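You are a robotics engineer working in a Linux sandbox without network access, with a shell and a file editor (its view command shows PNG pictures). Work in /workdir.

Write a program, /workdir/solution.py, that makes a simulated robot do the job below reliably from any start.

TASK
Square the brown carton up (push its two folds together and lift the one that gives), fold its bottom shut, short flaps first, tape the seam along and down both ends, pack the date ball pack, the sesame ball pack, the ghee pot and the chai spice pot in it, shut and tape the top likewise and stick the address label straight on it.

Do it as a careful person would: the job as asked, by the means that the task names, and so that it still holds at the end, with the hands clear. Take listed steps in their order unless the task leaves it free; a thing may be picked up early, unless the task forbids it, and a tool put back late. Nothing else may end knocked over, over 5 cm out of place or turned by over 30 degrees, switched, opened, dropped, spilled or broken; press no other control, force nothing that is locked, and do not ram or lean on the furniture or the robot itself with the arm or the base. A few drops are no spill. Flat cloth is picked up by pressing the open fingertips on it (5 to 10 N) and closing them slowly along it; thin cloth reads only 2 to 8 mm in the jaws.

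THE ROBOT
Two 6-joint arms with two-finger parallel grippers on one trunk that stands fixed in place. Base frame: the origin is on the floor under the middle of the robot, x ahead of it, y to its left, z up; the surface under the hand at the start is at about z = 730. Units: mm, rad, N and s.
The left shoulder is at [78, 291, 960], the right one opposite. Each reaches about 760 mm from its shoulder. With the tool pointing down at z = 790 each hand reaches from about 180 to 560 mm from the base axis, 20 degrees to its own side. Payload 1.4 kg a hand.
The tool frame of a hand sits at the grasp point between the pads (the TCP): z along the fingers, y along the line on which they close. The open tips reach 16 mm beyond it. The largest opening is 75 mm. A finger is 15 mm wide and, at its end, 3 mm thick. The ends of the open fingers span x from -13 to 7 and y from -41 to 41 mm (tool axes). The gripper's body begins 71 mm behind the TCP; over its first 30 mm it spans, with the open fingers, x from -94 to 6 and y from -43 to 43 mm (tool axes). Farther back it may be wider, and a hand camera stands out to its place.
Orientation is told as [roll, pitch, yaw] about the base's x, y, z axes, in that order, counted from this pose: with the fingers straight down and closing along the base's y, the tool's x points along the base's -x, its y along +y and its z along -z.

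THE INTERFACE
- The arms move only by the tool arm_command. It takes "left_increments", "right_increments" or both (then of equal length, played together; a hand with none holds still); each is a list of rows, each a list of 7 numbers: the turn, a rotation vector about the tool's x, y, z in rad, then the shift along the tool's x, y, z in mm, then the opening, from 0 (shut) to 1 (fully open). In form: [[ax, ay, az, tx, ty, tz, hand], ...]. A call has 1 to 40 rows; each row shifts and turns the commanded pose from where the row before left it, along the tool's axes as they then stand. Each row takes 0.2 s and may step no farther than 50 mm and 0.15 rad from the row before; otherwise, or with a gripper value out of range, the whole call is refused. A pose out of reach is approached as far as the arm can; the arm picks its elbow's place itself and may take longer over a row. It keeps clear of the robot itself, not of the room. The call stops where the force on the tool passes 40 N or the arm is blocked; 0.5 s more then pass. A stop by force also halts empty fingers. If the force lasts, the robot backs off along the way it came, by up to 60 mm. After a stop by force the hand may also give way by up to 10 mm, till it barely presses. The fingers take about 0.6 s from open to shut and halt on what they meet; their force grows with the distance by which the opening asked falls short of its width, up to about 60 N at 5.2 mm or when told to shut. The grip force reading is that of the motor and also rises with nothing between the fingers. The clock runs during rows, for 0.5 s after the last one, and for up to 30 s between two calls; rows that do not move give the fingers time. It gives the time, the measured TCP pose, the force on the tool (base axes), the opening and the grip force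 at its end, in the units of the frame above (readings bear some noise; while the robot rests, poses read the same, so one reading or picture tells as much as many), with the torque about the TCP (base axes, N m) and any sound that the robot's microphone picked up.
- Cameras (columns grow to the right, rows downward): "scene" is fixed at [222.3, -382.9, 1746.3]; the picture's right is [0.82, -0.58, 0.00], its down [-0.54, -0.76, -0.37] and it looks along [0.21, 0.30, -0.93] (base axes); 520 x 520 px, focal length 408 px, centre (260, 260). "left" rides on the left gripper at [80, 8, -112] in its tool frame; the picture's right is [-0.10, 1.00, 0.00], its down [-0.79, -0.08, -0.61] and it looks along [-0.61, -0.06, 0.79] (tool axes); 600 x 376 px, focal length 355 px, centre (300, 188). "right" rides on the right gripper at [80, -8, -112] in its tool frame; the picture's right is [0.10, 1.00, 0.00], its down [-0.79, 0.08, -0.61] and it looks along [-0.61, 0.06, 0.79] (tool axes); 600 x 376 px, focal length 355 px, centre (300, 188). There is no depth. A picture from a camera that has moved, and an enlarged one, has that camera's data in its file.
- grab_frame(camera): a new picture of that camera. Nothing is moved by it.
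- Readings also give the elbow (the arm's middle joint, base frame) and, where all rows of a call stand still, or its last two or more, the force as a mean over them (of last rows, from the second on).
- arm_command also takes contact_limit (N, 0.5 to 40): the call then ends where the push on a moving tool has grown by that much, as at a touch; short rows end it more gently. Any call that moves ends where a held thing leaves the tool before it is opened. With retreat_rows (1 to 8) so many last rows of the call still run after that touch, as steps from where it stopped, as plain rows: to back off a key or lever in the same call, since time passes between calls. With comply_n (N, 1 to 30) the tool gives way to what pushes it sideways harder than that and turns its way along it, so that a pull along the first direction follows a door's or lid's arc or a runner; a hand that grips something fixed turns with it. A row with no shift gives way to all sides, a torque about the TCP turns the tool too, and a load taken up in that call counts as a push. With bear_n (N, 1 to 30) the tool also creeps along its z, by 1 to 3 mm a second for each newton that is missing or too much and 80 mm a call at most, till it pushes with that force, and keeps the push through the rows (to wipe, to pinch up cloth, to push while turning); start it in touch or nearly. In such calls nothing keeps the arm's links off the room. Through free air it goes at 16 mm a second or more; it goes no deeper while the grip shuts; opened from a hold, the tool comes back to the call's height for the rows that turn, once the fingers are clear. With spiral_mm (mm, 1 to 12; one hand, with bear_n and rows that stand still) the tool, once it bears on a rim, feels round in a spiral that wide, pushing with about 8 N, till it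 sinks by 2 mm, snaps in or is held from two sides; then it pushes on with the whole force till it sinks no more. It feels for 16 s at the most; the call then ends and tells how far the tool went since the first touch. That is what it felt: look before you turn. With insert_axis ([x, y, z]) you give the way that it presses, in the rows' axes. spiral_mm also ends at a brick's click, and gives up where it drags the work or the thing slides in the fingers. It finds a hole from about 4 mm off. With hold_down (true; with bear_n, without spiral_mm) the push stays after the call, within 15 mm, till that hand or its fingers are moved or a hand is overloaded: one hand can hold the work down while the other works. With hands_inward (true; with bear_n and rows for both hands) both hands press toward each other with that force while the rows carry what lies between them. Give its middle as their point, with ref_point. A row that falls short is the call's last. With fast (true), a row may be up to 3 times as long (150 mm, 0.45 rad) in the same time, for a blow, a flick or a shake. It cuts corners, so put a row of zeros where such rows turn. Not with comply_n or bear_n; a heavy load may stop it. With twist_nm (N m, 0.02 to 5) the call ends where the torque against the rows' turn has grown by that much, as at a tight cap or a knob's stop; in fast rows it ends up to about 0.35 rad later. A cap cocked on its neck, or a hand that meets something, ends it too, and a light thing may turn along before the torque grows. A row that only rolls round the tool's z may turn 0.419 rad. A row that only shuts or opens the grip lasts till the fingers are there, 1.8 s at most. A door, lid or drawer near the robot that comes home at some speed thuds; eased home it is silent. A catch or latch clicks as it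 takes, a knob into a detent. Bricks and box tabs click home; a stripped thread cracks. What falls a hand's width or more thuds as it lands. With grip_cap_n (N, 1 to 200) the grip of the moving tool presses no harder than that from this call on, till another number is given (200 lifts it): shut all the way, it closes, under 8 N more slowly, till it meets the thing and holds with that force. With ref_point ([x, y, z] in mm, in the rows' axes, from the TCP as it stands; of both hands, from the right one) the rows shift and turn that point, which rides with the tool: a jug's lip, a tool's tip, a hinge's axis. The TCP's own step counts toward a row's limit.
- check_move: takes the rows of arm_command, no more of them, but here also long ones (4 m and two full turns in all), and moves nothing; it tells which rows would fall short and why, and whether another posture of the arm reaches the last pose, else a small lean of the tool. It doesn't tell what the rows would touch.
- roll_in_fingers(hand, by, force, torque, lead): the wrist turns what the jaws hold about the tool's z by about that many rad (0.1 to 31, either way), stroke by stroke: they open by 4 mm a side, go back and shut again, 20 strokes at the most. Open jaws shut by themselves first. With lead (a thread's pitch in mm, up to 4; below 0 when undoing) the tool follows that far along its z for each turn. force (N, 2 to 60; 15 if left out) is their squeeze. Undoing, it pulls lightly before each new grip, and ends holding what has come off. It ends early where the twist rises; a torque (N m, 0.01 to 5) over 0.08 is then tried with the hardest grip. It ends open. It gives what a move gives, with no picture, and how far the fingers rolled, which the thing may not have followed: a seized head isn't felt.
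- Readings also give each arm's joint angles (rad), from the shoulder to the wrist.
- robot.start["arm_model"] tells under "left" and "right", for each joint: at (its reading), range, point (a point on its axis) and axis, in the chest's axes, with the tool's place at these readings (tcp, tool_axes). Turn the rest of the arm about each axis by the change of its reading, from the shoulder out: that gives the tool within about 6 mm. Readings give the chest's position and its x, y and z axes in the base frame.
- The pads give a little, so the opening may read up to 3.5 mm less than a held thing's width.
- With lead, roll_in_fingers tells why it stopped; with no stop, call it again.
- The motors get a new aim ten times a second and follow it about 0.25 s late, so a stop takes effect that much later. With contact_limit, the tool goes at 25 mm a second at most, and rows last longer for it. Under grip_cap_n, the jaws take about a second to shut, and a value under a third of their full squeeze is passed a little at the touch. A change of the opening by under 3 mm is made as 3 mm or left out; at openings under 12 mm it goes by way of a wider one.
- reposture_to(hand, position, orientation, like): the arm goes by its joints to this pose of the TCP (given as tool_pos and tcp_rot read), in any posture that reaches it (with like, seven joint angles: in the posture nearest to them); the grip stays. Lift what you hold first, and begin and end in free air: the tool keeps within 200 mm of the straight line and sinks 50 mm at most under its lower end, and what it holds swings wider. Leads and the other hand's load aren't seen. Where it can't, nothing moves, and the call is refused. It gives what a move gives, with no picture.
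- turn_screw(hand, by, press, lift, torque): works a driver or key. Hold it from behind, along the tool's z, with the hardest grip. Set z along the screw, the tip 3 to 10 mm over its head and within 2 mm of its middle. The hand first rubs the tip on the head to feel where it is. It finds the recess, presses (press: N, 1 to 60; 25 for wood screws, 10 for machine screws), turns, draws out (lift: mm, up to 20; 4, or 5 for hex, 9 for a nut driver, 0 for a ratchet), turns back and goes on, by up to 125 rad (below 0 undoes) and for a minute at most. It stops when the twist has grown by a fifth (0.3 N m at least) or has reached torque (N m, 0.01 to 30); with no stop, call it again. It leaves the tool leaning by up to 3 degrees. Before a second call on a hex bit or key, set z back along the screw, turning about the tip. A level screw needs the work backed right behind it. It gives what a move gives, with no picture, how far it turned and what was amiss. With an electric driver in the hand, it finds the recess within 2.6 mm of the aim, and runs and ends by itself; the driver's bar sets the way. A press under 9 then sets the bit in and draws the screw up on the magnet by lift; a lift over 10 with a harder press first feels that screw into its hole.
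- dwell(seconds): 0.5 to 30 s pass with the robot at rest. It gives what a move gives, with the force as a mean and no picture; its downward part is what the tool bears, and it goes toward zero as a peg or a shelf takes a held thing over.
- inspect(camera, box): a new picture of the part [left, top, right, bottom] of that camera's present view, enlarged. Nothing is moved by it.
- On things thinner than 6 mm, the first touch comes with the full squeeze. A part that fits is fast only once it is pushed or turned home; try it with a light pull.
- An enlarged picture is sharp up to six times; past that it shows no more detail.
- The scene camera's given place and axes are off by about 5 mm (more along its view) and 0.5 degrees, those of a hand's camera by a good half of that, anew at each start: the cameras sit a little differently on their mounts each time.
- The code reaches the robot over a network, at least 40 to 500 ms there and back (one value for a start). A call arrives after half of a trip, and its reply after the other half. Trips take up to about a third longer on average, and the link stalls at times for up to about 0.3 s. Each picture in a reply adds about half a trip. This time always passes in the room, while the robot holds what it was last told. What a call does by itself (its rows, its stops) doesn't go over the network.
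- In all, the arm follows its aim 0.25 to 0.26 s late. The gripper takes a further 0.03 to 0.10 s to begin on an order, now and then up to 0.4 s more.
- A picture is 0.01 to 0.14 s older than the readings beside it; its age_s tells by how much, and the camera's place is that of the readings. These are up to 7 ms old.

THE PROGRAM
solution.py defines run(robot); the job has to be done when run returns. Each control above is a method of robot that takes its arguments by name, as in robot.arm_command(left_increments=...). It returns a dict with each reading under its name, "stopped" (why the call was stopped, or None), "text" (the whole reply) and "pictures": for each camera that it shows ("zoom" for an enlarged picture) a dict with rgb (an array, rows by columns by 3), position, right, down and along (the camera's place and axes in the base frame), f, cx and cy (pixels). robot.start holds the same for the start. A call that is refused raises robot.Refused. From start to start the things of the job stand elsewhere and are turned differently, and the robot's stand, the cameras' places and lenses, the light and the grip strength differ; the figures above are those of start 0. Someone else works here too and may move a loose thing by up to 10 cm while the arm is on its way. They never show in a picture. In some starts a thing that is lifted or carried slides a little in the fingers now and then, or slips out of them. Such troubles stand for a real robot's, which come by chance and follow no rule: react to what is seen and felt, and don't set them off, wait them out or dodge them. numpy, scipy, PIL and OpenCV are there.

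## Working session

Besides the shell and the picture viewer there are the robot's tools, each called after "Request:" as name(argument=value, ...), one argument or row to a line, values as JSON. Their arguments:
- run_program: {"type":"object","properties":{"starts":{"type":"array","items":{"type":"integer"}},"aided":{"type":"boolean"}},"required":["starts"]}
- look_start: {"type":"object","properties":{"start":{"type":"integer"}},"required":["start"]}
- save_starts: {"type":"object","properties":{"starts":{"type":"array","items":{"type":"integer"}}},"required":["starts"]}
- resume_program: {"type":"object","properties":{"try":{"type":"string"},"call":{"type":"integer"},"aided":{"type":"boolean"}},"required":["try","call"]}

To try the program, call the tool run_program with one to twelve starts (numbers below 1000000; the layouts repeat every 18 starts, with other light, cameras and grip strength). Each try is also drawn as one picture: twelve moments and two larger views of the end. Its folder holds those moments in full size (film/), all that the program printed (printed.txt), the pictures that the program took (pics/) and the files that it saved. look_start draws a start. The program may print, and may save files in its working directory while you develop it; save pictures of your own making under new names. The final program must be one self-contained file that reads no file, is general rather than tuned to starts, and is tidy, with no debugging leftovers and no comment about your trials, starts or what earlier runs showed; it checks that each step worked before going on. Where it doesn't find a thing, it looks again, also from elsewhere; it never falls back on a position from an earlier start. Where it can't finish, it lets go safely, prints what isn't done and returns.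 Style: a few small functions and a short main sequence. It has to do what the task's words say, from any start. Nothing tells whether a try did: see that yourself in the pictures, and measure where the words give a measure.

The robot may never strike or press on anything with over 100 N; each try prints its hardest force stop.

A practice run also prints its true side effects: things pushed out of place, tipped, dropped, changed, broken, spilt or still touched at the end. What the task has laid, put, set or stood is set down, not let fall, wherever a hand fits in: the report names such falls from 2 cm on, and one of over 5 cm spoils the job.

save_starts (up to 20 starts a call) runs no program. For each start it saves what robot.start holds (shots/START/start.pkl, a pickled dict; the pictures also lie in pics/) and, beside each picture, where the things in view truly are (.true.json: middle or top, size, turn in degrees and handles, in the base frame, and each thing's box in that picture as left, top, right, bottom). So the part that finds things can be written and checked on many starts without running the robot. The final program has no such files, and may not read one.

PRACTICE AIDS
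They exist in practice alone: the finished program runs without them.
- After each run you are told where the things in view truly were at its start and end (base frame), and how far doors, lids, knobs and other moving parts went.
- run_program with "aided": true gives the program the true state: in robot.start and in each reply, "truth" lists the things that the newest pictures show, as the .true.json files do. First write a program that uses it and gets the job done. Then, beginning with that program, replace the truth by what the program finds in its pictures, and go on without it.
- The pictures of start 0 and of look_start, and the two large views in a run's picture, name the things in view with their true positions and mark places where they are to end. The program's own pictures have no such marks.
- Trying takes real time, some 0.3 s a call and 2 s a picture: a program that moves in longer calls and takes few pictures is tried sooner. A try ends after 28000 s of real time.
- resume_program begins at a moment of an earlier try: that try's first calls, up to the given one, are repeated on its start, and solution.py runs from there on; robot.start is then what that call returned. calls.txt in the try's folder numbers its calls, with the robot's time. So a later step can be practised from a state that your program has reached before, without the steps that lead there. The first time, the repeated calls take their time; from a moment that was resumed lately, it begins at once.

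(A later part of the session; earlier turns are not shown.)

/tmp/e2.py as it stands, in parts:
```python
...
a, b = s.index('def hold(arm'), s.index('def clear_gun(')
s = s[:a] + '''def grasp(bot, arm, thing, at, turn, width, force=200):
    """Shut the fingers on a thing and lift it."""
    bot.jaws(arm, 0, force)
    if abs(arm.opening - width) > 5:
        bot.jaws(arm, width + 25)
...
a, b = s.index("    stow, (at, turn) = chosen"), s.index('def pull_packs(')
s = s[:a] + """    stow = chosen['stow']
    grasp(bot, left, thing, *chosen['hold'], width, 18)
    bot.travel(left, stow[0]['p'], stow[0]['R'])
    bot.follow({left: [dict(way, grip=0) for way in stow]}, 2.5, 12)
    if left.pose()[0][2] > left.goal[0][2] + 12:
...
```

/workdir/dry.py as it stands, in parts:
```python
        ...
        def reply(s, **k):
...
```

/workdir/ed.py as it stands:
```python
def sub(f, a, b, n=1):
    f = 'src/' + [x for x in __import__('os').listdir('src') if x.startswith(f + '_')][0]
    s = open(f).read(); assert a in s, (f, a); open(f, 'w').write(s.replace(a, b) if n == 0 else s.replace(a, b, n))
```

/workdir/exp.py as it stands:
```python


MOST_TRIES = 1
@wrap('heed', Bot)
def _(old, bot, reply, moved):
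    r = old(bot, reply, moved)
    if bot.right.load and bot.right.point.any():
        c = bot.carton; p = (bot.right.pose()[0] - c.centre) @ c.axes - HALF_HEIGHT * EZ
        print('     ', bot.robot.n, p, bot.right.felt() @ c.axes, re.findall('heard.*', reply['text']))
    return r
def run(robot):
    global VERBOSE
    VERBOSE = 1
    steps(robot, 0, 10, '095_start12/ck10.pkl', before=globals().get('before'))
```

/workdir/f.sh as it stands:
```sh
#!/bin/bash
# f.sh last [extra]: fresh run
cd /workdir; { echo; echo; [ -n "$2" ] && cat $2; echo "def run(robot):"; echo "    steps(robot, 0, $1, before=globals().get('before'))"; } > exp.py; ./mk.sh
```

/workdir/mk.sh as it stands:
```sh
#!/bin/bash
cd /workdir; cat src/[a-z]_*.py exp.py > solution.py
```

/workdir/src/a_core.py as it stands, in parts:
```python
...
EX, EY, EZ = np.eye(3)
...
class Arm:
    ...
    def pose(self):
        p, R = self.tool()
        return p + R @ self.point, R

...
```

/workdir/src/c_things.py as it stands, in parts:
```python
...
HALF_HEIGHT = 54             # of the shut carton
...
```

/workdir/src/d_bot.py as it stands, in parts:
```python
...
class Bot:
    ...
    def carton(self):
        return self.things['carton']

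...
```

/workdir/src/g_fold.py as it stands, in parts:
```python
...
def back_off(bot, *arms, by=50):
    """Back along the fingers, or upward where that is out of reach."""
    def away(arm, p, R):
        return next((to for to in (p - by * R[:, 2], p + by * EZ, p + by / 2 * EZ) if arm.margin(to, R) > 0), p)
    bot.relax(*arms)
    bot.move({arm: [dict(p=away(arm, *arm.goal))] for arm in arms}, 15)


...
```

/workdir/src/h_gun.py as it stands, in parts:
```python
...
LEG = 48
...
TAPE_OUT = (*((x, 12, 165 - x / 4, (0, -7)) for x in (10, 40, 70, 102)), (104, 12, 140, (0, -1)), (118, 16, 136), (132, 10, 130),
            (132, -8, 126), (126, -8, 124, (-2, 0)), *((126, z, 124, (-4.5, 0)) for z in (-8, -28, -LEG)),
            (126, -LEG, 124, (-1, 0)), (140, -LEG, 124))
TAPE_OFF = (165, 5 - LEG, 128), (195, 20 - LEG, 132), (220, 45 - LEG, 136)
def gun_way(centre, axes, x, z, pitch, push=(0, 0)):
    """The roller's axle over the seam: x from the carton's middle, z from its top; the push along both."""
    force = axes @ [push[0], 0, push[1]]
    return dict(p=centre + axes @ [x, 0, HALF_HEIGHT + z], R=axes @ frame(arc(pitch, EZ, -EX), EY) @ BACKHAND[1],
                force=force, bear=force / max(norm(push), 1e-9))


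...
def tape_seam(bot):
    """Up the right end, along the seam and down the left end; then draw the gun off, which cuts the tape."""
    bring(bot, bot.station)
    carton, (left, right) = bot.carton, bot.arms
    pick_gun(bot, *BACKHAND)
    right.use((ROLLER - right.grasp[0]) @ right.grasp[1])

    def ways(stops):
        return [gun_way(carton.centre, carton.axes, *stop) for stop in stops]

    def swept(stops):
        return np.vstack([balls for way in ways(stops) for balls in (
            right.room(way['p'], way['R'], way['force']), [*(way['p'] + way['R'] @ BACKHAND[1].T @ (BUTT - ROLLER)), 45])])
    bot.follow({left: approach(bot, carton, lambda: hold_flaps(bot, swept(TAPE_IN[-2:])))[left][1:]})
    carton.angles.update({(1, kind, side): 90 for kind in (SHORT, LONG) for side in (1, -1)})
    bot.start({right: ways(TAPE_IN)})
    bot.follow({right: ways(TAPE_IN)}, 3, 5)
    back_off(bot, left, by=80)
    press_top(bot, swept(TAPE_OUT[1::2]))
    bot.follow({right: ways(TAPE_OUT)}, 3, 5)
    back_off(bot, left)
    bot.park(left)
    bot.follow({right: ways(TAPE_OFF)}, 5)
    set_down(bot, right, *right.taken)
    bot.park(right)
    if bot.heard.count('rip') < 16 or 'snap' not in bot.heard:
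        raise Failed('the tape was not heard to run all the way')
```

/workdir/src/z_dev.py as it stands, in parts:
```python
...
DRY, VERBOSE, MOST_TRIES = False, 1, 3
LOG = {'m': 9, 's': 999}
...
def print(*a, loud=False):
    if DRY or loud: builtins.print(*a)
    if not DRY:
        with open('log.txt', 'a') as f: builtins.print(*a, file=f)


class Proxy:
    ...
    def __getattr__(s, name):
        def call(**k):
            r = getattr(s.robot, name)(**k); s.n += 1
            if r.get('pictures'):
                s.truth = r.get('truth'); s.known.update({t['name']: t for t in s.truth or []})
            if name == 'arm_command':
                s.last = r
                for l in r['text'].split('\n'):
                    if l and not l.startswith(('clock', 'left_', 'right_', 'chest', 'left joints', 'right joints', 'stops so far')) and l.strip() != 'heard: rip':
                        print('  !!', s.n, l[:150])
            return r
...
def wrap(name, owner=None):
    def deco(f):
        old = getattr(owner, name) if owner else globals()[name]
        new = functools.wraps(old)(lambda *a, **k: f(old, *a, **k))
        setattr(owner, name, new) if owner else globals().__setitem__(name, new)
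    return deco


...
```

```bash
cd /workdir; cut -c1-130 runs/098_start12/log.txt | grep -E '^ +(46[4-9]|4[78].) |heard|#|T ' | grep -v '!!' | awk '{$1=$1};1'; ls runs/095_start12/pics | tail -3; sed -n '455,485p' runs/095_start12/calls.txt | awk '{printf "%s:%s ", $1,$2}'; echo; sed -n '36,70p' runs/098_start12/calls.txt | awk '{printf "%s:%s ", $1,$2}'
```

```text
T 426 c[ 447 -116 856] d[-3 6 0] r[0 0 0] w87.5 up[89 94 53 45] dn[0 -0 ? ?]
T 457 c[ 452 -106 856] d[-5 6 0] r[ 0 0 -1] w87.4 up[89 94 52 45] dn[0 ? ? ?]
464 [-314.6 105. -68.4] [0.7 1.3 0.3] []
465 [-161. -3.2 -43.2] [ 0.1 0.5 -0.3] []
466 [-162.5 -2.6 -44.5] [ 0.2 0.7 -0.6] []
467 [-159.4 -1.1 -46.9] [ 0.1 1. -0.9] []
468 [-159.6 -1.3 -46.7] [ 0.1 1. -0.9] []
469 [-134.3 1.9 -55.9] [-0.1 1.6 0.4] []
470 [-132.9 0.8 -50. ] [-0.1 1.4 0.2] []
471 [-126.2 1.1 -48.6] [ 1.9 1. -0.1] []
472 [-128.4 0.8 -48. ] [5.1 0.8 0. ] ['heard: rip']
473 [-126.6 1.8 -34.3] [5. 1.8 1.5] ['heard: rip']
474 [-127.8 1. -29.2] [5.1 1.2 1.3] []
475 [-127.8 -0.1 -7.8] [5.1 1.3 1.1] ['heard: rip']
476 [-116.3 -0.2 8.8] [-0.2 1.3 0.2] ['heard: rip']
477 [-120.5 -2.5 24.1] [-0.1 1. -0.1] []
478 [-122.4 0.1 21.4] [ 0.1 0.8 -0.6] []
479 [-120.7 -1.2 18.2] [ 0.1 1.5 -0.1] []
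480 [-103.5 0.1 16. ] [-0.1 0.9 -0.2] []
481 [-101.8 3.5 7.1] [ 0.1 0.9 -1.4] []
482 [-101.6 0.9 6.3] [ 0.2 1.2 -1. ] []
483 [-103.9 -1.3 5.8] [ 0.3 1.9 -6.6] []
484 [-86. 1. 6.9] [ 1.1 1.9 -6. ] ['heard: rip']
485 [-80.8 1.1 6.8] [ 1.4 1.6 -6.1] []
486 [-77.6 0.5 7.2] [ 1.5 1.5 -6.1] []
487 [-41.1 0.3 7.5] [ 1.1 1.5 -6.3] ['heard: rip']
488 [-41.8 -0.1 7. ] [ 1. 1.7 -6.2] []
489 [-41.7 0.3 7.3] [ 0.9 1.2 -6.6] []
491 [-25.4 -0.1 7.8] [ 1.1 1.3 -6.5] ['heard: rip']
499 [14.4 1. 7.4] [ 0.7 1.3 -5.8] ['heard: rip, rip']
502 [37.8 0.1 7.2] [ 0.8 0.8 -6.3] ['heard: rip']
503 [69.7 2.8 7. ] [ 0. -0.9 -8. ] ['heard: rip, rip']
504 [101.3 1.4 6.7] [ 0.7 0.3 -6.7] ['heard: rip, rip']
516 [122.6 -2.2 -8.5] [-4.9 -0.1 -2.6] ['heard: rip']
517 [123.4 0.8 -30.5] [-5.1 -0.5 -1.9] ['heard: rip']
519 [122.6 1.7 -51.9] [-1.4 -0.5 -1. ] ['heard: rip']
529 [219.5 0.4 -2.7] [-0.3 0.1 -1.3] ['heard: snap']
#10 tape the bottom @418 t1001 cpu 24 m 0.15 s 2 g 21 rips 17 snaps 1
504_zoom.png
505_left.json
505_left.png
455:846.6 456:846.6 457:846.7 458:849.5 459:851.1 460:853.1 461:854.9 462:856.3 463:864.6 464:865.3 465:866.1 466:866.9 467:868.6 468:869.4 469:871.2 470:873.1 471:874.7 472:875.5 473:877.0 474:878.0 475:879.0 476:879.8 477:882.3 478:883.1 479:884.7 480:886.9 481:888.4 482:889.2 483:892.2 484:892.9 485:894.7 
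36:73.9 37:82.8 38:87.3 39:87.3 40:96.2 41:99.0 42:106.7 43:106.8 44:109.8 45:109.9 46:113.8 47:113.8 48:122.5 49:122.5 50:127.8 51:127.9 52:131.4 53:131.4 54:139.6 55:139.6 56:146.0 57:146.0 58:152.2 59:152.2 60:155.3 61:155.4 62:159.3 63:159.3 64:162.8 65:162.9 66:170.8 67:170.8 68:178.8 69:178.8 70:187.9 
```

```bash
cd /workdir; cat > t.py <<E
from ed import sub
sub('h', """            (132, -8, 126), (126, -8, 124, (-2, 0)), *((126, z, 124, (-4.5, 0)) for z in (-8, -28, -LEG)),""",
"""            (132, -11, 126), (126, -11, 124, (-2, 0)), *((126, z, 124, (-4.5, 0)) for z in (-11, -30, -LEG)),""")
sub('h', """    def ways(stops):
        return [gun_way(carton.centre, carton.axes, *stop) for stop in stops]
""", """    def ways(stops, higher=0):
        return [gun_way(carton.centre + higher * EZ, carton.axes, *stop) for stop in stops]
""")
sub('h', """    back_off(bot, left, by=80)
""", """    higher = np.clip(right.pose()[0][2] - right.goal[0][2], -8, 8)
    back_off(bot, left, by=80)
""")
sub('h', "ways(TAPE_OUT)}", "ways(TAPE_OUT, higher)}")
sub('h', "ways(TAPE_OFF)}", "ways(TAPE_OFF, higher)}")
sub('z', "and l.strip() != 'heard: rip':", "and not re.fullmatch('heard: [ripsna, ]*', l.strip()):")
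open('src/z_dev.py','a').write('''

@wrap('heed', Bot)
def _(old, bot, reply, moved):
    r = old(bot, reply, moved); h = re.findall(r'\\\\b(rip|snap)\\\\b', reply['text'])
    if h and not DRY:
        c = bot.carton; p = (bot.right.pose()[0] - c.centre) @ c.axes - HALF_HEIGHT * EZ
        LOG['tape'] = LOG.get('tape', '') + f" {''.join(x[0] for x in h).upper()}{p[0]:.0f},{p[2]:.0f}"
    return r


@wrap('set_down')
def _(old, *a):
    if LOG.get('tape'): print('  tape', LOG.pop('tape'))
    return old(*a)
''')
E
python3 t.py; tail -16 src/z_dev.py; ./f.sh 30; (V=-1 python3 dry.py 0-30 16 > /tmp/d16.txt 2>&1 &) ; V=-1 python3 dry.py 0-30 10; sleep 20; cat /tmp/d16.txt
```

```text
    r = old(bot); print('  label turn', round(r, 1)); return r


@wrap('heed', Bot)
def _(old, bot, reply, moved):
    r = old(bot, reply, moved); h = re.findall(r'\b(rip|snap)\b', reply['text'])
    if h and not DRY:
        c = bot.carton; p = (bot.right.pose()[0] - c.centre) @ c.axes - HALF_HEIGHT * EZ
        LOG['tape'] = LOG.get('tape', '') + f" {''.join(x[0] for x in h).upper()}{p[0]:.0f},{p[2]:.0f}"
    return r


@wrap('set_down')
def _(old, *a):
    if LOG.get('tape'): print('  tape', LOG.pop('tape'))
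    return old(*a)
=== layout 10
.py", line 2024, in <lambda>
    new = functools.wraps(old)(lambda *a, **k: f(old, *a, **k))
                                               ~^^^^^^^^^^^^^^
  File "/workdir/solution.py", line 2059, in _
    LOG.setdefault('fits', []).append(old(views, thing, reach, turn))
                                      ~~~^^^^^^^^^^^^^^^^^^^^^^^^^^^
  File "/workdir/solution.py", line 533, in fit
    judge = Judge(views, thing.faces, thing.solids, best[0], step)
  File "/workdir/solution.py", line 505, in __init__
    self.tinted = np.concatenate([part[3] for part in self.parts]) >= 8
                  ~~~~~~~~~~~~~~^^^^^^^^^^^^^^^^^^^^^^^^^^^^^^^^^^
ValueError: need at least one array to concatenate

#6 crease the left short flap @75 t177 cpu 6 m 0.19 s 24 g 25 
station [ 450. -100.  136.] [ 450. -100.  136.] real 29
=== layout 16
.py", line 2024, in <lambda>
    new = functools.wraps(old)(lambda *a, **k: f(old, *a, **k))
                                               ~^^^^^^^^^^^^^^
  File "/workdir/solution.py", line 2059, in _
    LOG.setdefault('fits', []).append(old(views, thing, reach, turn))
                                      ~~~^^^^^^^^^^^^^^^^^^^^^^^^^^^
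  File "/workdir/solution.py", line 533, in fit
    judge = Judge(views, thing.faces, thing.solids, best[0], step)
  File "/workdir/solution.py", line 505, in __init__
    self.tinted = np.concatenate([part[3] for part in self.parts]) >= 8
                  ~~~~~~~~~~~~~~^^^^^^^^^^^^^^^^^^^^^^^^^^^^^^^^^^
ValueError: need at least one array to concatenate

#6 crease the left short flap @93 t216 cpu 5 m 0.20 s 3 g 26 
station [ 480. -230.  128.] [ 320. -120.  124.] real 27
```

```bash
cd /workdir; python3 - <<E
from ed import sub
sub('z', """def _(old, views, thing, reach, turn):
""", """def _(old, views, thing, reach, turn):
    if DRY: return thing.pose, -abs(thing.angle - 88), 2
""")
E
./f.sh 30; (V=-1 python3 dry.py 6-30 16 > /tmp/d16.txt 2>&1 &) ; V=-1 python3 dry.py 6-30 10; sleep 20; cat /tmp/d16.txt
```

```text
=== layout 10
#14 draw the packs clear of the flaps @340 t595 cpu 0 m 0.20 s -6l[ 523 -170  758] g 33 <<<
  label turn 0.0
  label turn 0.0
END 22 @ 610
station [ 450. -100.  136.] [ 450. -100.  136.] real 189
=== layout 16
#12 pack the date ball pack @314 t586 cpu 12 m -0.06r[ 574 -344  782] s -4l[ 323 -187  770] g 17 <<<
#14 draw the packs clear of the flaps @374 t649 cpu 0 m 0.64 s -6l[ 369 -204  758] g 38 <<<
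  label turn 0.0
  label turn 0.0
END 22 @ 656
station [ 480. -230.  128.] [ 320. -120.  124.] real 187
```

Request:
run_program(
  starts=[181,182,186,187,188,190,191,194,196,197],
  aided=true,
)

```text
start 181: the program ran to its end; ended at 2426 s after 1207 calls; force stops 0; side effects: none; picture: runs/099_start181/film.png
truly, at the start (base frame, mm): brown carton middle [327.0, -235.0, 732.0], turned -92.0 degrees; date ball pack middle [380.0, 35.0, 761.0], turned -148.0 degrees; brown carton inside top [282.0, -233.0, 808.0], turned -92.0 degrees; sesame ball pack middle [335.0, 106.0, 761.0], turned -148.0 degrees; ghee pot middle [322.0, 211.0, 763.0], turned -148.0 degrees; chai spice pot middle [246.0, 163.0, 761.0], turned -148.0 degrees; address label middle [587.0, -53.0, 805.0], turned -93.0 degrees; order board middle [327.0, 119.0, 736.0], turned -148.0 degrees; brown carton left wall middle [328.0, -199.0, 738.0], turned to 2.0 degrees (shut 90.0, open 0.0); brown carton left bottom flap middle [243.0, -196.0, 738.0], turned to 0.0 degrees (shut 90.0, open 0.0); brown carton front bottom flap middle [238.0, -231.0, 732.0], turned to 0.0 degrees (shut 90.0, open 0.0); brown carton left top flap middle [413.0, -202.0, 738.0], turned to 0.0 degrees (shut 90.0, open 0.0); brown carton front top flap middle [416.0, -238.0, 732.0], turned to 0.0 degrees (shut 90.0, open 0.0); brown carton back wall middle [322.0, -384.0, 741.0], turned to 178.0 degrees (shut 90.0, open 0.0); brown carton back bottom flap middle [233.0, -381.0, 741.0], turned to 0.0 degrees (shut 90.0, open 0.0); label feeder middle [613.0, -54.0, 767.0], turned -93.0 degrees
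truly, at the end (base frame, mm): brown carton middle [475.0, -210.0, 782.0], turned -61.0 degrees; address label middle [435.0, -227.0, 835.0], turned -151.0 degrees; order board middle [327.0, 119.0, 736.0], turned -148.0 degrees; red tape gun middle [322.0, -615.0, 759.0], turned 10.0 degrees
truly, parts that move: brown carton left wall turns from 90 (shut) to 0 (open) degrees: 2 at the start, 2 to 135 on the way, 87.4 at the end; brown carton left bottom flap turns from 90 (shut) to 0 (open) degrees: 0 at the start, 0 to 120.5 on the way, 89.7 at the end; brown carton front bottom flap turns from 90 (shut) to 0 (open) degrees: 0 at the start, -1.6 to 91.1 on the way, 90 at the end; brown carton left top flap turns from 90 (shut) to 0 (open) degrees: 0 at the start, 0 to 97.9 on the way, 89.8 at the end; brown carton front top flap turns from 90 (shut) to 0 (open) degrees: 0 at the start, -2 to 90.3 on the way, 90.1 at the end; brown carton back wall turns from 90 (shut) to 0 (open) degrees: 178 at the start, 45 to 178 on the way, 92.6 at the end; brown carton back bottom flap turns from 90 (shut) to 0 (open) degrees: 0 at the start, -3 to 90.3 on the way, 90 at the end; brown carton back top flap turns from 90 (shut) to 0 (open) degrees: 0 at the start, -2 to 90.4 on the way, 89.8 at the end
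  FAILED #9 @413 a hand is held up ['fold_shut:1489', 'fold_far_flap:1476', 'follow:794']
END 22 @ 1207

start 182: the program ran to its end; ended at 2195 s after 1081 calls; force stops 0; side effects: none; picture: runs/099_start182/film.png
truly, at the start (base frame, mm): brown carton middle [380.0, -145.0, 732.0], turned -90.0 degrees; date ball pack middle [314.0, 105.0, 761.0], turned 176.0 degrees; brown carton inside top [335.0, -145.0, 808.0], turned -90.0 degrees; sesame ball pack middle [319.0, 190.0, 761.0], turned 176.0 degrees; ghee pot middle [370.0, 282.0, 763.0], turned 176.0 degrees; chai spice pot middle [280.0, 288.0, 761.0], turned 176.0 degrees; address label middle [594.0, -20.0, 805.0], turned -90.0 degrees; order board middle [320.0, 205.0, 736.0], turned 176.0 degrees; brown carton left bottom flap middle [295.0, -110.0, 738.0], turned to 0.0 degrees (shut 90.0, open 0.0); brown carton front bottom flap middle [291.0, -145.0, 732.0], turned to 0.0 degrees (shut 90.0, open 0.0); brown carton left wall middle [380.0, -110.0, 738.0], turned to 2.0 degrees (shut 90.0, open 0.0); brown carton back bottom flap middle [291.0, -295.0, 741.0], turned to 0.0 degrees (shut 90.0, open 0.0); brown carton left top flap middle [465.0, -110.0, 738.0], turned to 0.0 degrees (shut 90.0, open 0.0); brown carton front top flap middle [469.0, -145.0, 732.0], turned to 0.0 degrees (shut 90.0, open 0.0); brown carton back wall middle [380.0, -295.0, 741.0], turned to 178.0 degrees (shut 90.0, open 0.0); brown carton back top flap middle [469.0, -295.0, 741.0], turned to 0.0 degrees (shut 90.0, open 0.0)
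truly, at the end (base frame, mm): brown carton middle [504.0, -78.0, 782.0], turned -46.0 degrees; address label middle [465.0, -103.0, 835.0], turned -136.0 degrees; order board middle [320.0, 205.0, 736.0], turned 176.0 degrees; brown carton left wall middle [371.0, -50.0, 782.0], turned to 90.0 degrees (shut 90.0, open 0.0); brown carton left top flap middle [397.0, -77.0, 829.0], turned to 89.8 degrees (shut 90.0, open 0.0)
truly, parts that move: brown carton left bottom flap turns from 90 (shut) to 0 (open) degrees: 0 at the start, 0 to 102.2 on the way, 89.7 at the end; brown carton front bottom flap turns from 90 (shut) to 0 (open) degrees: 0 at the start, -2.4 to 90.6 on the way, 90 at the end; brown carton left wall turns from 90 (shut) to 0 (open) degrees: 2 at the start, 2 to 135 on the way, 90 at the end; brown carton back bottom flap turns from 90 (shut) to 0 (open) degrees: 0 at the start, -1.7 to 90.4 on the way, 90 at the end; brown carton left top flap turns from 90 (shut) to 0 (open) degrees: 0 at the start, 0 to 97.9 on the way, 89.8 at the end; brown carton front top flap turns from 90 (shut) to 0 (open) degrees: 0 at the start, -0.3 to 90.3 on the way, 90.1 at the end; brown carton back wall turns from 90 (shut) to 0 (open) degrees: 178 at the start, 45 to 178 on the way, 90 at the end; brown carton back top flap turns from 90 (shut) to 0 (open) degrees: 0 at the start, -0.2 to 90.3 on the way, 89.8 at the end
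END 22 @ 1081

start 186: the program ran to its end; ended at 2124 s after 1090 calls; force stops 0; side effects: none; picture: runs/099_start186/film.png
truly, at the start (base frame, mm): date ball pack middle [455.0, 229.0, 761.0], turned -12.0 degrees; brown carton inside top [306.0, -179.0, 808.0], turned -81.0 degrees; sesame ball pack middle [437.0, 146.0, 761.0], turned -12.0 degrees; ghee pot middle [373.0, 62.0, 763.0], turned -12.0 degrees; chai spice pot middle [462.0, 44.0, 761.0], turned -12.0 degrees; address label middle [635.0, -10.0, 805.0], turned -70.0 degrees; brown carton left wall middle [344.0, -137.0, 738.0], turned to 2.0 degrees (shut 90.0, open 0.0); brown carton left bottom flap middle [261.0, -151.0, 738.0], turned to 0.0 degrees (shut 90.0, open 0.0); brown carton front bottom flap middle [263.0, -186.0, 732.0], turned to 0.0 degrees (shut 90.0, open 0.0); brown carton left top flap middle [428.0, -123.0, 738.0], turned to 0.0 degrees (shut 90.0, open 0.0); brown carton front top flap middle [438.0, -157.0, 732.0], turned to 0.0 degrees (shut 90.0, open 0.0); brown carton back wall middle [375.0, -320.0, 741.0], turned to 178.0 degrees (shut 90.0, open 0.0); brown carton back bottom flap middle [287.0, -334.0, 741.0], turned to 0.0 degrees (shut 90.0, open 0.0); brown carton back top flap middle [462.0, -305.0, 741.0], turned to 0.0 degrees (shut 90.0, open 0.0); order board middle [434.0, 131.0, 736.0], turned -12.0 degrees; carton leaflet middle [657.0, -322.0, 863.0], turned -88.0 degrees
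truly, at the end (base frame, mm): brown carton middle [477.0, -124.0, 782.0], turned -52.0 degrees; address label middle [439.0, -148.0, 835.0], turned -142.0 degrees; order board middle [434.0, 131.0, 736.0], turned -12.0 degrees
truly, parts that move: brown carton left wall turns from 90 (shut) to 0 (open) degrees: 2 at the start, 2 to 135 on the way, 90.1 at the end; brown carton left bottom flap turns from 90 (shut) to 0 (open) degrees: 0 at the start, 0 to 105.3 on the way, 89.7 at the end; brown carton front bottom flap turns from 90 (shut) to 0 (open) degrees: 0 at the start, -1.8 to 90.4 on the way, 90 at the end; brown carton left top flap turns from 90 (shut) to 0 (open) degrees: 0 at the start, 0 to 97.9 on the way, 89.8 at the end; brown carton front top flap turns from 90 (shut) to 0 (open) degrees: 0 at the start, 0 to 90.3 on the way, 90.1 at the end; brown carton back wall turns from 90 (shut) to 0 (open) degrees: 178 at the start, 45 to 178 on the way, 89.9 at the end; brown carton back bottom flap turns from 90 (shut) to 0 (open) degrees: 0 at the start, -2.1 to 90.3 on the way, 90 at the end; brown carton back top flap turns from 90 (shut) to 0 (open) degrees: 0 at the start, -1.5 to 90.3 on the way, 89.8 at the end
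END 22 @ 1090

start 187: the program ran to its end; ended at 1872 s after 1055 calls; force stops 0; side effects: none; picture: runs/099_start187/film.png
truly, at the start (base frame, mm): brown carton middle [392.0, -111.0, 732.0], turned -111.0 degrees; date ball pack middle [320.0, 127.0, 761.0], turned 161.0 degrees; brown carton inside top [350.0, -95.0, 808.0], turned -111.0 degrees; sesame ball pack middle [347.0, 208.0, 761.0], turned 161.0 degrees; ghee pot middle [421.0, 283.0, 763.0], turned 161.0 degrees; chai spice pot middle [335.0, 312.0, 761.0], turned 161.0 degrees; address label middle [632.0, 49.0, 805.0], turned -104.0 degrees; order board middle [352.0, 222.0, 736.0], turned 161.0 degrees; brown carton left bottom flap middle [325.0, -48.0, 738.0], turned to 0.0 degrees (shut 90.0, open 0.0); brown carton front bottom flap middle [309.0, -80.0, 732.0], turned to 0.0 degrees (shut 90.0, open 0.0); brown carton left wall middle [404.0, -78.0, 738.0], turned to 2.0 degrees (shut 90.0, open 0.0); brown carton back bottom flap middle [255.0, -220.0, 741.0], turned to 0.0 degrees (shut 90.0, open 0.0); brown carton back wall middle [339.0, -251.0, 741.0], turned to 178.0 degrees (shut 90.0, open 0.0); brown carton left top flap middle [484.0, -108.0, 738.0], turned to 0.0 degrees (shut 90.0, open 0.0); brown carton front top flap middle [475.0, -143.0, 732.0], turned to 0.0 degrees (shut 90.0, open 0.0); brown carton back top flap middle [422.0, -283.0, 741.0], turned to 0.0 degrees (shut 90.0, open 0.0)
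truly, at the end (base frame, mm): brown carton middle [495.0, -54.0, 782.0], turned -45.0 degrees; address label middle [457.0, -82.0, 835.0], turned -134.0 degrees; order board middle [352.0, 222.0, 736.0], turned 161.0 degrees; brown carton left wall middle [364.0, -31.0, 782.0], turned to 87.5 degrees (shut 90.0, open 0.0); brown carton left top flap middle [392.0, -57.0, 829.0], turned to 89.8 degrees (shut 90.0, open 0.0)
truly, parts that move: brown carton left bottom flap turns from 90 (shut) to 0 (open) degrees: 0 at the start, 0 to 103.2 on the way, 89.7 at the end; brown carton front bottom flap turns from 90 (shut) to 0 (open) degrees: 0 at the start, -3.2 to 90.6 on the way, 90 at the end; brown carton left wall turns from 90 (shut) to 0 (open) degrees: 2 at the start, 2 to 135 on the way, 87.5 at the end; brown carton back bottom flap turns from 90 (shut) to 0 (open) degrees: 0 at the start, -2.4 to 90.3 on the way, 90 at the end; brown carton back wall turns from 90 (shut) to 0 (open) degrees: 178 at the start, 45 to 178 on the way, 92.5 at the end; brown carton left top flap turns from 90 (shut) to 0 (open) degrees: 0 at the start, 0 to 98.2 on the way, 89.8 at the end; brown carton front top flap turns from 90 (shut) to 0 (open) degrees: 0 at the start, -0.4 to 90.3 on the way, 90.1 at the end; brown carton back top flap turns from 90 (shut) to 0 (open) degrees: 0 at the start, -2.4 to 90.4 on the way, 90.1 at the end
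END 22 @ 1055

start 188: the program ran to its end; ended at 2171 s after 1196 calls; force stops 1, the hardest at 40 N; side effects: none; picture: runs/099_start188/film.png
truly, at the start (base frame, mm): brown carton middle [397.0, -88.0, 732.0], turned -104.0 degrees; date ball pack middle [422.0, 142.0, 761.0], turned -153.0 degrees; brown carton inside top [354.0, -77.0, 808.0], turned -104.0 degrees; sesame ball pack middle [383.0, 217.0, 761.0], turned -153.0 degrees; ghee pot middle [380.0, 322.0, 763.0], turned -153.0 degrees; chai spice pot middle [300.0, 281.0, 761.0], turned -153.0 degrees; address label middle [612.0, 22.0, 805.0], turned -66.0 degrees; order board middle [376.0, 231.0, 736.0], turned -153.0 degrees; brown carton front bottom flap middle [311.0, -66.0, 732.0], turned to 0.0 degrees (shut 90.0, open 0.0); brown carton left bottom flap middle [323.0, -33.0, 738.0], turned to 0.0 degrees (shut 90.0, open 0.0); brown carton left wall middle [405.0, -54.0, 738.0], turned to 2.0 degrees (shut 90.0, open 0.0); brown carton back bottom flap middle [273.0, -211.0, 741.0], turned to 0.0 degrees (shut 90.0, open 0.0); brown carton back wall middle [360.0, -233.0, 741.0], turned to 178.0 degrees (shut 90.0, open 0.0); brown carton left top flap middle [488.0, -75.0, 738.0], turned to 0.0 degrees (shut 90.0, open 0.0); brown carton front top flap middle [483.0, -110.0, 732.0], turned to 0.0 degrees (shut 90.0, open 0.0); brown carton back top flap middle [446.0, -255.0, 741.0], turned to 0.0 degrees (shut 90.0, open 0.0)
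truly, at the end (base frame, mm): brown carton middle [507.0, -48.0, 782.0], turned -46.0 degrees; address label middle [470.0, -76.0, 835.0], turned -136.0 degrees; order board middle [376.0, 231.0, 736.0], turned -153.0 degrees; brown carton left wall middle [374.0, -21.0, 782.0], turned to 89.7 degrees (shut 90.0, open 0.0); brown carton left top flap middle [401.0, -49.0, 829.0], turned to 89.8 degrees (shut 90.0, open 0.0)
truly, parts that move: brown carton front bottom flap turns from 90 (shut) to 0 (open) degrees: 0 at the start, -3.9 to 90.7 on the way, 90 at the end; brown carton left bottom flap turns from 90 (shut) to 0 (open) degrees: 0 at the start, 0 to 104.6 on the way, 89.7 at the end; brown carton left wall turns from 90 (shut) to 0 (open) degrees: 2 at the start, 2 to 135 on the way, 89.7 at the end; brown carton back bottom flap turns from 90 (shut) to 0 (open) degrees: 0 at the start, -3.3 to 90.3 on the way, 90 at the end; brown carton back wall turns from 90 (shut) to 0 (open) degrees: 178 at the start, 45 to 178 on the way, 90.3 at the end; brown carton left top flap turns from 90 (shut) to 0 (open) degrees: 0 at the start, 0 to 97.8 on the way, 89.8 at the end; brown carton front top flap turns from 90 (shut) to 0 (open) degrees: 0 at the start, -0.2 to 90.3 on the way, 90.1 at the end; brown carton back top flap turns from 90 (shut) to 0 (open) degrees: 0 at the start, -1.8 to 90.3 on the way, 89.6 at the end
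END 22 @ 1196

start 190: the program did not end by itself; ended at 292 s after 124 calls; force stops 0; side effects: post carton back is still touched; picture: runs/099_start190/film.png
truly, at the start (base frame, mm): date ball pack middle [609.0, 225.0, 761.0], turned -105.0 degrees; brown carton inside top [385.0, -95.0, 808.0], turned -90.0 degrees; sesame ball pack middle [527.0, 247.0, 761.0], turned -105.0 degrees; ghee pot middle [447.0, 316.0, 763.0], turned -105.0 degrees; chai spice pot middle [424.0, 229.0, 761.0], turned -105.0 degrees; address label middle [644.0, 30.0, 805.0], turned -90.0 degrees; brown carton left bottom flap middle [345.0, -60.0, 738.0], turned to 0.0 degrees (shut 90.0, open 0.0); brown carton front bottom flap middle [341.0, -95.0, 732.0], turned to 0.0 degrees (shut 90.0, open 0.0); brown carton left wall middle [430.0, -60.0, 738.0], turned to 2.0 degrees (shut 90.0, open 0.0); brown carton back bottom flap middle [341.0, -245.0, 741.0], turned to 0.0 degrees (shut 90.0, open 0.0); brown carton back wall middle [430.0, -245.0, 741.0], turned to 178.0 degrees (shut 90.0, open 0.0); brown carton left top flap middle [515.0, -60.0, 738.0], turned to 0.0 degrees (shut 90.0, open 0.0); brown carton front top flap middle [519.0, -95.0, 732.0], turned to 0.0 degrees (shut 90.0, open 0.0); brown carton back top flap middle [519.0, -245.0, 741.0], turned to 0.0 degrees (shut 90.0, open 0.0)
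truly, at the end (base frame, mm): brown carton middle [433.0, -115.0, 732.0], turned -90.0 degrees; date ball pack middle [609.0, 225.0, 761.0], turned -105.0 degrees; brown carton inside top [388.0, -115.0, 808.0], turned -90.0 degrees; sesame ball pack middle [527.0, 247.0, 761.0], turned -105.0 degrees; ghee pot middle [447.0, 316.0, 763.0], turned -105.0 degrees; chai spice pot middle [424.0, 229.0, 761.0], turned -105.0 degrees; address label middle [644.0, 30.0, 805.0], turned -90.0 degrees; brown carton back wall middle [432.0, -74.0, 880.0], turned to 74.1 degrees (shut 90.0, open 0.0); brown carton right wall middle [433.0, -206.0, 806.0], turned to 105.9 degrees (shut 90.0, open 0.0); brown carton back top flap middle [521.0, -74.0, 880.0], turned to 0.0 degrees (shut 90.0, open 0.0); brown carton right top flap middle [518.0, -206.0, 806.0], turned to -0.0 degrees (shut 90.0, open 0.0); brown carton back bottom flap middle [344.0, -74.0, 880.0], turned to 0.0 degrees (shut 90.0, open 0.0); brown carton right bottom flap middle [348.0, -206.0, 806.0], turned to -0.0 degrees (shut 90.0, open 0.0); brown carton front top flap middle [521.0, -115.0, 732.0], turned to 0.0 degrees (shut 90.0, open 0.0); brown carton front bottom flap middle [344.0, -115.0, 732.0], turned to 0.0 degrees (shut 90.0, open 0.0); brown carton left wall middle [432.0, 17.0, 805.0], turned to 105.9 degrees (shut 90.0, open 0.0)
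truly, parts that move: brown carton left bottom flap turns from 90 (shut) to 0 (open) degrees: 0 at the start, 0 to 0 on the way, 0 at the end; brown carton front bottom flap turns from 90 (shut) to 0 (open) degrees: 0 at the start, 0 to 0 on the way, 0 at the end; brown carton left wall turns from 90 (shut) to 0 (open) degrees: 2 at the start, 2 to 135 on the way, 105.9 at the end; brown carton back bottom flap turns from 90 (shut) to 0 (open) degrees: 0 at the start, 0 to 0 on the way, 0 at the end; brown carton back wall turns from 90 (shut) to 0 (open) degrees: 178 at the start, 45 to 178 on the way, 74.1 at the end; brown carton left top flap turns from 90 (shut) to 0 (open) degrees: 0 at the start, 0 to 3.6 on the way, 1.1 at the end; brown carton front top flap turns from 90 (shut) to 0 (open) degrees: 0 at the start, 0 to 0 on the way, 0 at the end; brown carton back top flap turns from 90 (shut) to 0 (open) degrees: 0 at the start, 0 to 0 on the way, 0 at the end

start 191: the program ran to its end; ended at 2173 s after 1077 calls; force stops 0; side effects: none; picture: runs/099_start191/film.png
truly, at the start (base frame, mm): brown carton middle [407.0, -137.0, 732.0], turned -106.0 degrees; date ball pack middle [251.0, 169.0, 761.0], turned 71.0 degrees; brown carton inside top [364.0, -124.0, 808.0], turned -106.0 degrees; sesame ball pack middle [331.0, 141.0, 761.0], turned 71.0 degrees; ghee pot middle [406.0, 67.0, 763.0], turned 71.0 degrees; chai spice pot middle [435.0, 152.0, 761.0], turned 71.0 degrees; address label middle [587.0, -12.0, 805.0], turned -69.0 degrees; brown carton left bottom flap middle [335.0, -80.0, 738.0], turned to 0.0 degrees (shut 90.0, open 0.0); order board middle [345.0, 136.0, 736.0], turned 71.0 degrees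; brown carton front bottom flap middle [322.0, -112.0, 732.0], turned to 0.0 degrees (shut 90.0, open 0.0); brown carton left wall middle [417.0, -103.0, 738.0], turned to 2.0 degrees (shut 90.0, open 0.0); brown carton back bottom flap middle [281.0, -257.0, 741.0], turned to 0.0 degrees (shut 90.0, open 0.0); brown carton back wall middle [366.0, -281.0, 741.0], turned to 178.0 degrees (shut 90.0, open 0.0); brown carton right bottom flap middle [275.0, -292.0, 734.0], turned to -0.0 degrees (shut 90.0, open 0.0); brown carton left top flap middle [498.0, -126.0, 738.0], turned to 0.0 degrees (shut 90.0, open 0.0); brown carton front top flap middle [493.0, -161.0, 732.0], turned to 0.0 degrees (shut 90.0, open 0.0)
truly, at the end (base frame, mm): brown carton middle [493.0, -75.0, 782.0], turned -47.0 degrees; address label middle [458.0, -105.0, 835.0], turned -138.0 degrees; order board middle [345.0, 136.0, 736.0], turned 71.0 degrees; brown carton left wall middle [362.0, -46.0, 782.0], turned to 88.1 degrees (shut 90.0, open 0.0); brown carton left top flap middle [389.0, -73.0, 829.0], turned to 89.9 degrees (shut 90.0, open 0.0)
truly, parts that move: brown carton left bottom flap turns from 90 (shut) to 0 (open) degrees: 0 at the start, 0 to 105 on the way, 89.7 at the end; brown carton front bottom flap turns from 90 (shut) to 0 (open) degrees: 0 at the start, -2.7 to 90.7 on the way, 90 at the end; brown carton left wall turns from 90 (shut) to 0 (open) degrees: 2 at the start, 2 to 135 on the way, 88.1 at the end; brown carton back bottom flap turns from 90 (shut) to 0 (open) degrees: 0 at the start, -2 to 90.3 on the way, 90 at the end; brown carton back wall turns from 90 (shut) to 0 (open) degrees: 178 at the start, 45 to 178 on the way, 91.9 at the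 end; brown carton right bottom flap turns from 90 (shut) to 0 (open) degrees: -0 at the start, -0 to 163.3 on the way, 89.7 at the end; brown carton left top flap turns from 90 (shut) to 0 (open) degrees: 0 at the start, 0 to 100.9 on the way, 89.9 at the end; brown carton front top flap turns from 90 (shut) to 0 (open) degrees: 0 at the start, -1.1 to 90.3 on the way, 90.2 at the end
END 22 @ 1077

start 194: the program ran to its end; ended at 1940 s after 1105 calls; force stops 0; side effects: none; picture: runs/099_start194/film.png
truly, at the start (base frame, mm): brown carton middle [504.0, -93.0, 732.0], turned -77.0 degrees; date ball pack middle [522.0, 321.0, 761.0], turned -16.0 degrees; brown carton inside top [461.0, -104.0, 808.0], turned -77.0 degrees; sesame ball pack middle [499.0, 239.0, 761.0], turned -16.0 degrees; ghee pot middle [429.0, 161.0, 763.0], turned -16.0 degrees; chai spice pot middle [516.0, 136.0, 761.0], turned -16.0 degrees; address label middle [694.0, 30.0, 805.0], turned -79.0 degrees; brown carton left bottom flap middle [414.0, -79.0, 738.0], turned to 0.0 degrees (shut 90.0, open 0.0); brown carton front bottom flap middle [418.0, -114.0, 732.0], turned to 0.0 degrees (shut 90.0, open 0.0); brown carton left wall middle [496.0, -59.0, 738.0], turned to 2.0 degrees (shut 90.0, open 0.0); brown carton back bottom flap middle [452.0, -260.0, 741.0], turned to 0.0 degrees (shut 90.0, open 0.0); brown carton left top flap middle [579.0, -40.0, 738.0], turned to 0.0 degrees (shut 90.0, open 0.0); brown carton right bottom flap middle [464.0, -293.0, 734.0], turned to -0.0 degrees (shut 90.0, open 0.0); brown carton back wall middle [539.0, -239.0, 741.0], turned to 178.0 degrees (shut 90.0, open 0.0); brown carton front top flap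 middle [591.0, -73.0, 732.0], turned to 0.0 degrees (shut 90.0, open 0.0); order board middle [495.0, 225.0, 736.0], turned -16.0 degrees
truly, at the end (base frame, mm): brown carton middle [494.0, -44.0, 782.0], turned -39.0 degrees; address label middle [461.0, -82.0, 835.0], turned -129.0 degrees; order board middle [495.0, 225.0, 736.0], turned -16.0 degrees; brown carton left wall middle [361.0, -35.0, 782.0], turned to 87.4 degrees (shut 90.0, open 0.0); brown carton left top flap middle [392.0, -58.0, 829.0], turned to 89.8 degrees (shut 90.0, open 0.0)
truly, parts that move: brown carton left bottom flap turns from 90 (shut) to 0 (open) degrees: 0 at the start, 0 to 106.7 on the way, 89.7 at the end; brown carton front bottom flap turns from 90 (shut) to 0 (open) degrees: 0 at the start, -3.4 to 90.6 on the way, 90 at the end; brown carton left wall turns from 90 (shut) to 0 (open) degrees: 2 at the start, 2 to 135 on the way, 87.4 at the end; brown carton back bottom flap turns from 90 (shut) to 0 (open) degrees: 0 at the start, -2.1 to 90.3 on the way, 90 at the end; brown carton left top flap turns from 90 (shut) to 0 (open) degrees: 0 at the start, 0 to 97.8 on the way, 89.8 at the end; brown carton right bottom flap turns from 90 (shut) to 0 (open) degrees: -0 at the start, -0 to 163.5 on the way, 89.7 at the end; brown carton back wall turns from 90 (shut) to 0 (open) degrees: 178 at the start, 45 to 178 on the way, 92.6 at the end; brown carton front top flap turns from 90 (shut) to 0 (open) degrees: 0 at the start, 0 to 90.3 on the way, 90.1 at the end
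END 22 @ 1105

start 196: the program did not end by itself; ended at 482 s after 241 calls; force stops 0; side effects: post carton back is still touched; post carton left bottom is still touched; picture: runs/099_start196/film.png
truly, at the start (base frame, mm): brown carton middle [393.0, -279.0, 732.0], turned -104.0 degrees; date ball pack middle [405.0, 150.0, 761.0], turned 22.0 degrees; brown carton inside top [350.0, -268.0, 808.0], turned -104.0 degrees; sesame ball pack middle [437.0, 71.0, 761.0], turned 22.0 degrees; ghee pot middle [432.0, -34.0, 763.0], turned 22.0 degrees; chai spice pot middle [515.0, 1.0, 761.0], turned 22.0 degrees; address label middle [634.0, -97.0, 805.0], turned -101.0 degrees; brown carton left bottom flap middle [319.0, -224.0, 738.0], turned to 0.0 degrees (shut 90.0, open 0.0); brown carton front bottom flap middle [307.0, -257.0, 732.0], turned to 0.0 degrees (shut 90.0, open 0.0); brown carton left wall middle [401.0, -245.0, 738.0], turned to 2.0 degrees (shut 90.0, open 0.0); brown carton left top flap middle [484.0, -265.0, 738.0], turned to 0.0 degrees (shut 90.0, open 0.0); order board middle [443.0, 57.0, 736.0], turned 22.0 degrees; brown carton front top flap middle [479.0, -300.0, 732.0], turned to 0.0 degrees (shut 90.0, open 0.0); brown carton back bottom flap middle [270.0, -403.0, 741.0], turned to 0.0 degrees (shut 90.0, open 0.0); brown carton back wall middle [357.0, -424.0, 741.0], turned to 178.0 degrees (shut 90.0, open 0.0); brown carton back top flap middle [443.0, -446.0, 741.0], turned to 0.0 degrees (shut 90.0, open 0.0)
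truly, at the end (base frame, mm): date ball pack middle [405.0, 150.0, 761.0], turned 22.0 degrees; sesame ball pack middle [437.0, 71.0, 761.0], turned 22.0 degrees; ghee pot middle [432.0, -34.0, 763.0], turned 22.0 degrees; chai spice pot middle [515.0, 1.0, 761.0], turned 22.0 degrees; address label middle [634.0, -97.0, 805.0], turned -101.0 degrees; brown carton left bottom flap middle [318.0, -205.0, 807.0], turned to 57.7 degrees (shut 90.0, open 0.0); brown carton back wall middle [402.0, -271.0, 885.0], turned to 93.0 degrees (shut 90.0, open 0.0); brown carton left wall middle [376.0, -158.0, 809.0], turned to 87.0 degrees (shut 90.0, open 0.0); brown carton front bottom flap middle [314.0, -283.0, 732.0], turned to 0.1 degrees (shut 90.0, open 0.0); brown carton back bottom flap middle [316.0, -291.0, 885.0], turned to 0.0 degrees (shut 90.0, open 0.0); brown carton back top flap middle [489.0, -250.0, 885.0], turned to 0.0 degrees (shut 90.0, open 0.0); brown carton right wall middle [427.0, -376.0, 808.0], turned to 87.0 degrees (shut 90.0, open 0.0); brown carton right bottom flap middle [344.0, -395.0, 808.0], turned to -0.0 degrees (shut 90.0, open 0.0); brown carton right top flap middle [509.0, -357.0, 808.0], turned to -0.0 degrees (shut 90.0, open 0.0); brown carton left top flap middle [459.0, -139.0, 809.0], turned to 0.0 degrees (shut 90.0, open 0.0); order board middle [443.0, 57.0, 736.0], turned 22.0 degrees
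truly, parts that move: brown carton left bottom flap turns from 90 (shut) to 0 (open) degrees: 0 at the start, 0 to 57.7 on the way, 57.7 at the end; brown carton front bottom flap turns from 90 (shut) to 0 (open) degrees: 0 at the start, 0 to 0.1 on the way, 0.1 at the end; brown carton left wall turns from 90 (shut) to 0 (open) degrees: 2 at the start, 2 to 135 on the way, 87 at the end; brown carton left top flap turns from 90 (shut) to 0 (open) degrees: 0 at the start, 0 to 0 on the way, 0 at the end; brown carton front top flap turns from 90 (shut) to 0 (open) degrees: 0 at the start, 0 to 0.2 on the way, 0.2 at the end; brown carton back bottom flap turns from 90 (shut) to 0 (open) degrees: 0 at the start, 0 to 0 on the way, 0 at the end; brown carton back wall turns from 90 (shut) to 0 (open) degrees: 178 at the start, 45 to 178 on the way, 93 at the end; brown carton back top flap turns from 90 (shut) to 0 (open) degrees: 0 at the start, 0 to 0 on the way, 0 at the end

start 197: the program ran to its end; ended at 3185 s after 1702 calls; force stops 0; side effects: none; picture: runs/099_start197/film.png
truly, at the start (base frame, mm): brown carton middle [480.0, -203.0, 732.0], turned -85.0 degrees; date ball pack middle [356.0, 173.0, 761.0], turned 39.0 degrees; brown carton inside top [436.0, -207.0, 808.0], turned -85.0 degrees; sesame ball pack middle [410.0, 107.0, 761.0], turned 39.0 degrees; ghee pot middle [434.0, 5.0, 763.0], turned 39.0 degrees; chai spice pot middle [504.0, 62.0, 761.0], turned 39.0 degrees; address label middle [663.0, -50.0, 805.0], turned -102.0 degrees; brown carton left bottom flap middle [393.0, -175.0, 738.0], turned to 0.0 degrees (shut 90.0, open 0.0); brown carton front bottom flap middle [392.0, -210.0, 732.0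], turned to 0.0 degrees (shut 90.0, open 0.0); order board middle [419.0, 96.0, 736.0], turned 39.0 degrees; brown carton left wall middle [477.0, -168.0, 738.0], turned to 2.0 degrees (shut 90.0, open 0.0); brown carton back bottom flap middle [404.0, -360.0, 741.0], turned to 0.0 degrees (shut 90.0, open 0.0); brown carton left top flap middle [562.0, -161.0, 738.0], turned to 0.0 degrees (shut 90.0, open 0.0); brown carton front top flap middle [569.0, -196.0, 732.0], turned to 0.0 degrees (shut 90.0, open 0.0); brown carton back wall middle [493.0, -353.0, 741.0], turned to 178.0 degrees (shut 90.0, open 0.0); brown carton back top flap middle [581.0, -345.0, 741.0], turned to 0.0 degrees (shut 90.0, open 0.0)
truly, at the end (base frame, mm): brown carton middle [509.0, -150.0, 782.0], turned -53.0 degrees; address label middle [465.0, -173.0, 835.0], turned -143.0 degrees; order board middle [419.0, 97.0, 736.0], turned 39.0 degrees
truly, parts that move: brown carton left bottom flap turns from 90 (shut) to 0 (open) degrees: 0 at the start, 0 to 105.2 on the way, 89.7 at the end; brown carton front bottom flap turns from 90 (shut) to 0 (open) degrees: 0 at the start, -2.9 to 90.6 on the way, 90 at the end; brown carton left wall turns from 90 (shut) to 0 (open) degrees: 2 at the start, 2 to 135 on the way, 90.5 at the end; brown carton back bottom flap turns from 90 (shut) to 0 (open) degrees: 0 at the start, -2.1 to 90.3 on the way, 90 at the end; brown carton left top flap turns from 90 (shut) to 0 (open) degrees: 0 at the start, 0 to 98.3 on the way, 89.7 at the end; brown carton front top flap turns from 90 (shut) to 0 (open) degrees: 0 at the start, -1.7 to 90.3 on the way, 90 at the end; brown carton back wall turns from 90 (shut) to 0 (open) degrees: 178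 at the start, 45 to 178 on the way, 89.5 at the end; brown carton back top flap turns from 90 (shut) to 0 (open) degrees: 0 at the start, -7 to 90.3 on the way, 89.8 at the end
  FAILED #2 @103 the fold slips from the fingers ['square:1192', 'push_open:1172', 'go:1169', 'lead_fold:1155']
  FAILED #2 @140 the fold slips from the fingers ['square:1192', 'push_open:1172', 'go:1169', 'lead_fold:1155']
  FAILED #7 @316 a hand is held up ['crease_short_flap:1394', 'follow:794']
  FAILED #9 @466 a short flap does not stay down ['fold_shut:1485', 'fold_short_flaps:1426']
  FAILED #9 @590 a hand is held up ['fold_shut:1489', 'fold_far_flap:1476', 'follow:794']
  FAILED #17 @1222 a hand is held up ['fold_shut:1488', 'fold_near_flap:1453', 'follow:794']
  FAILED #18 @1435 a hand is held up ['tape_seam:1651', 'follow:794']
END 22 @ 1702
```

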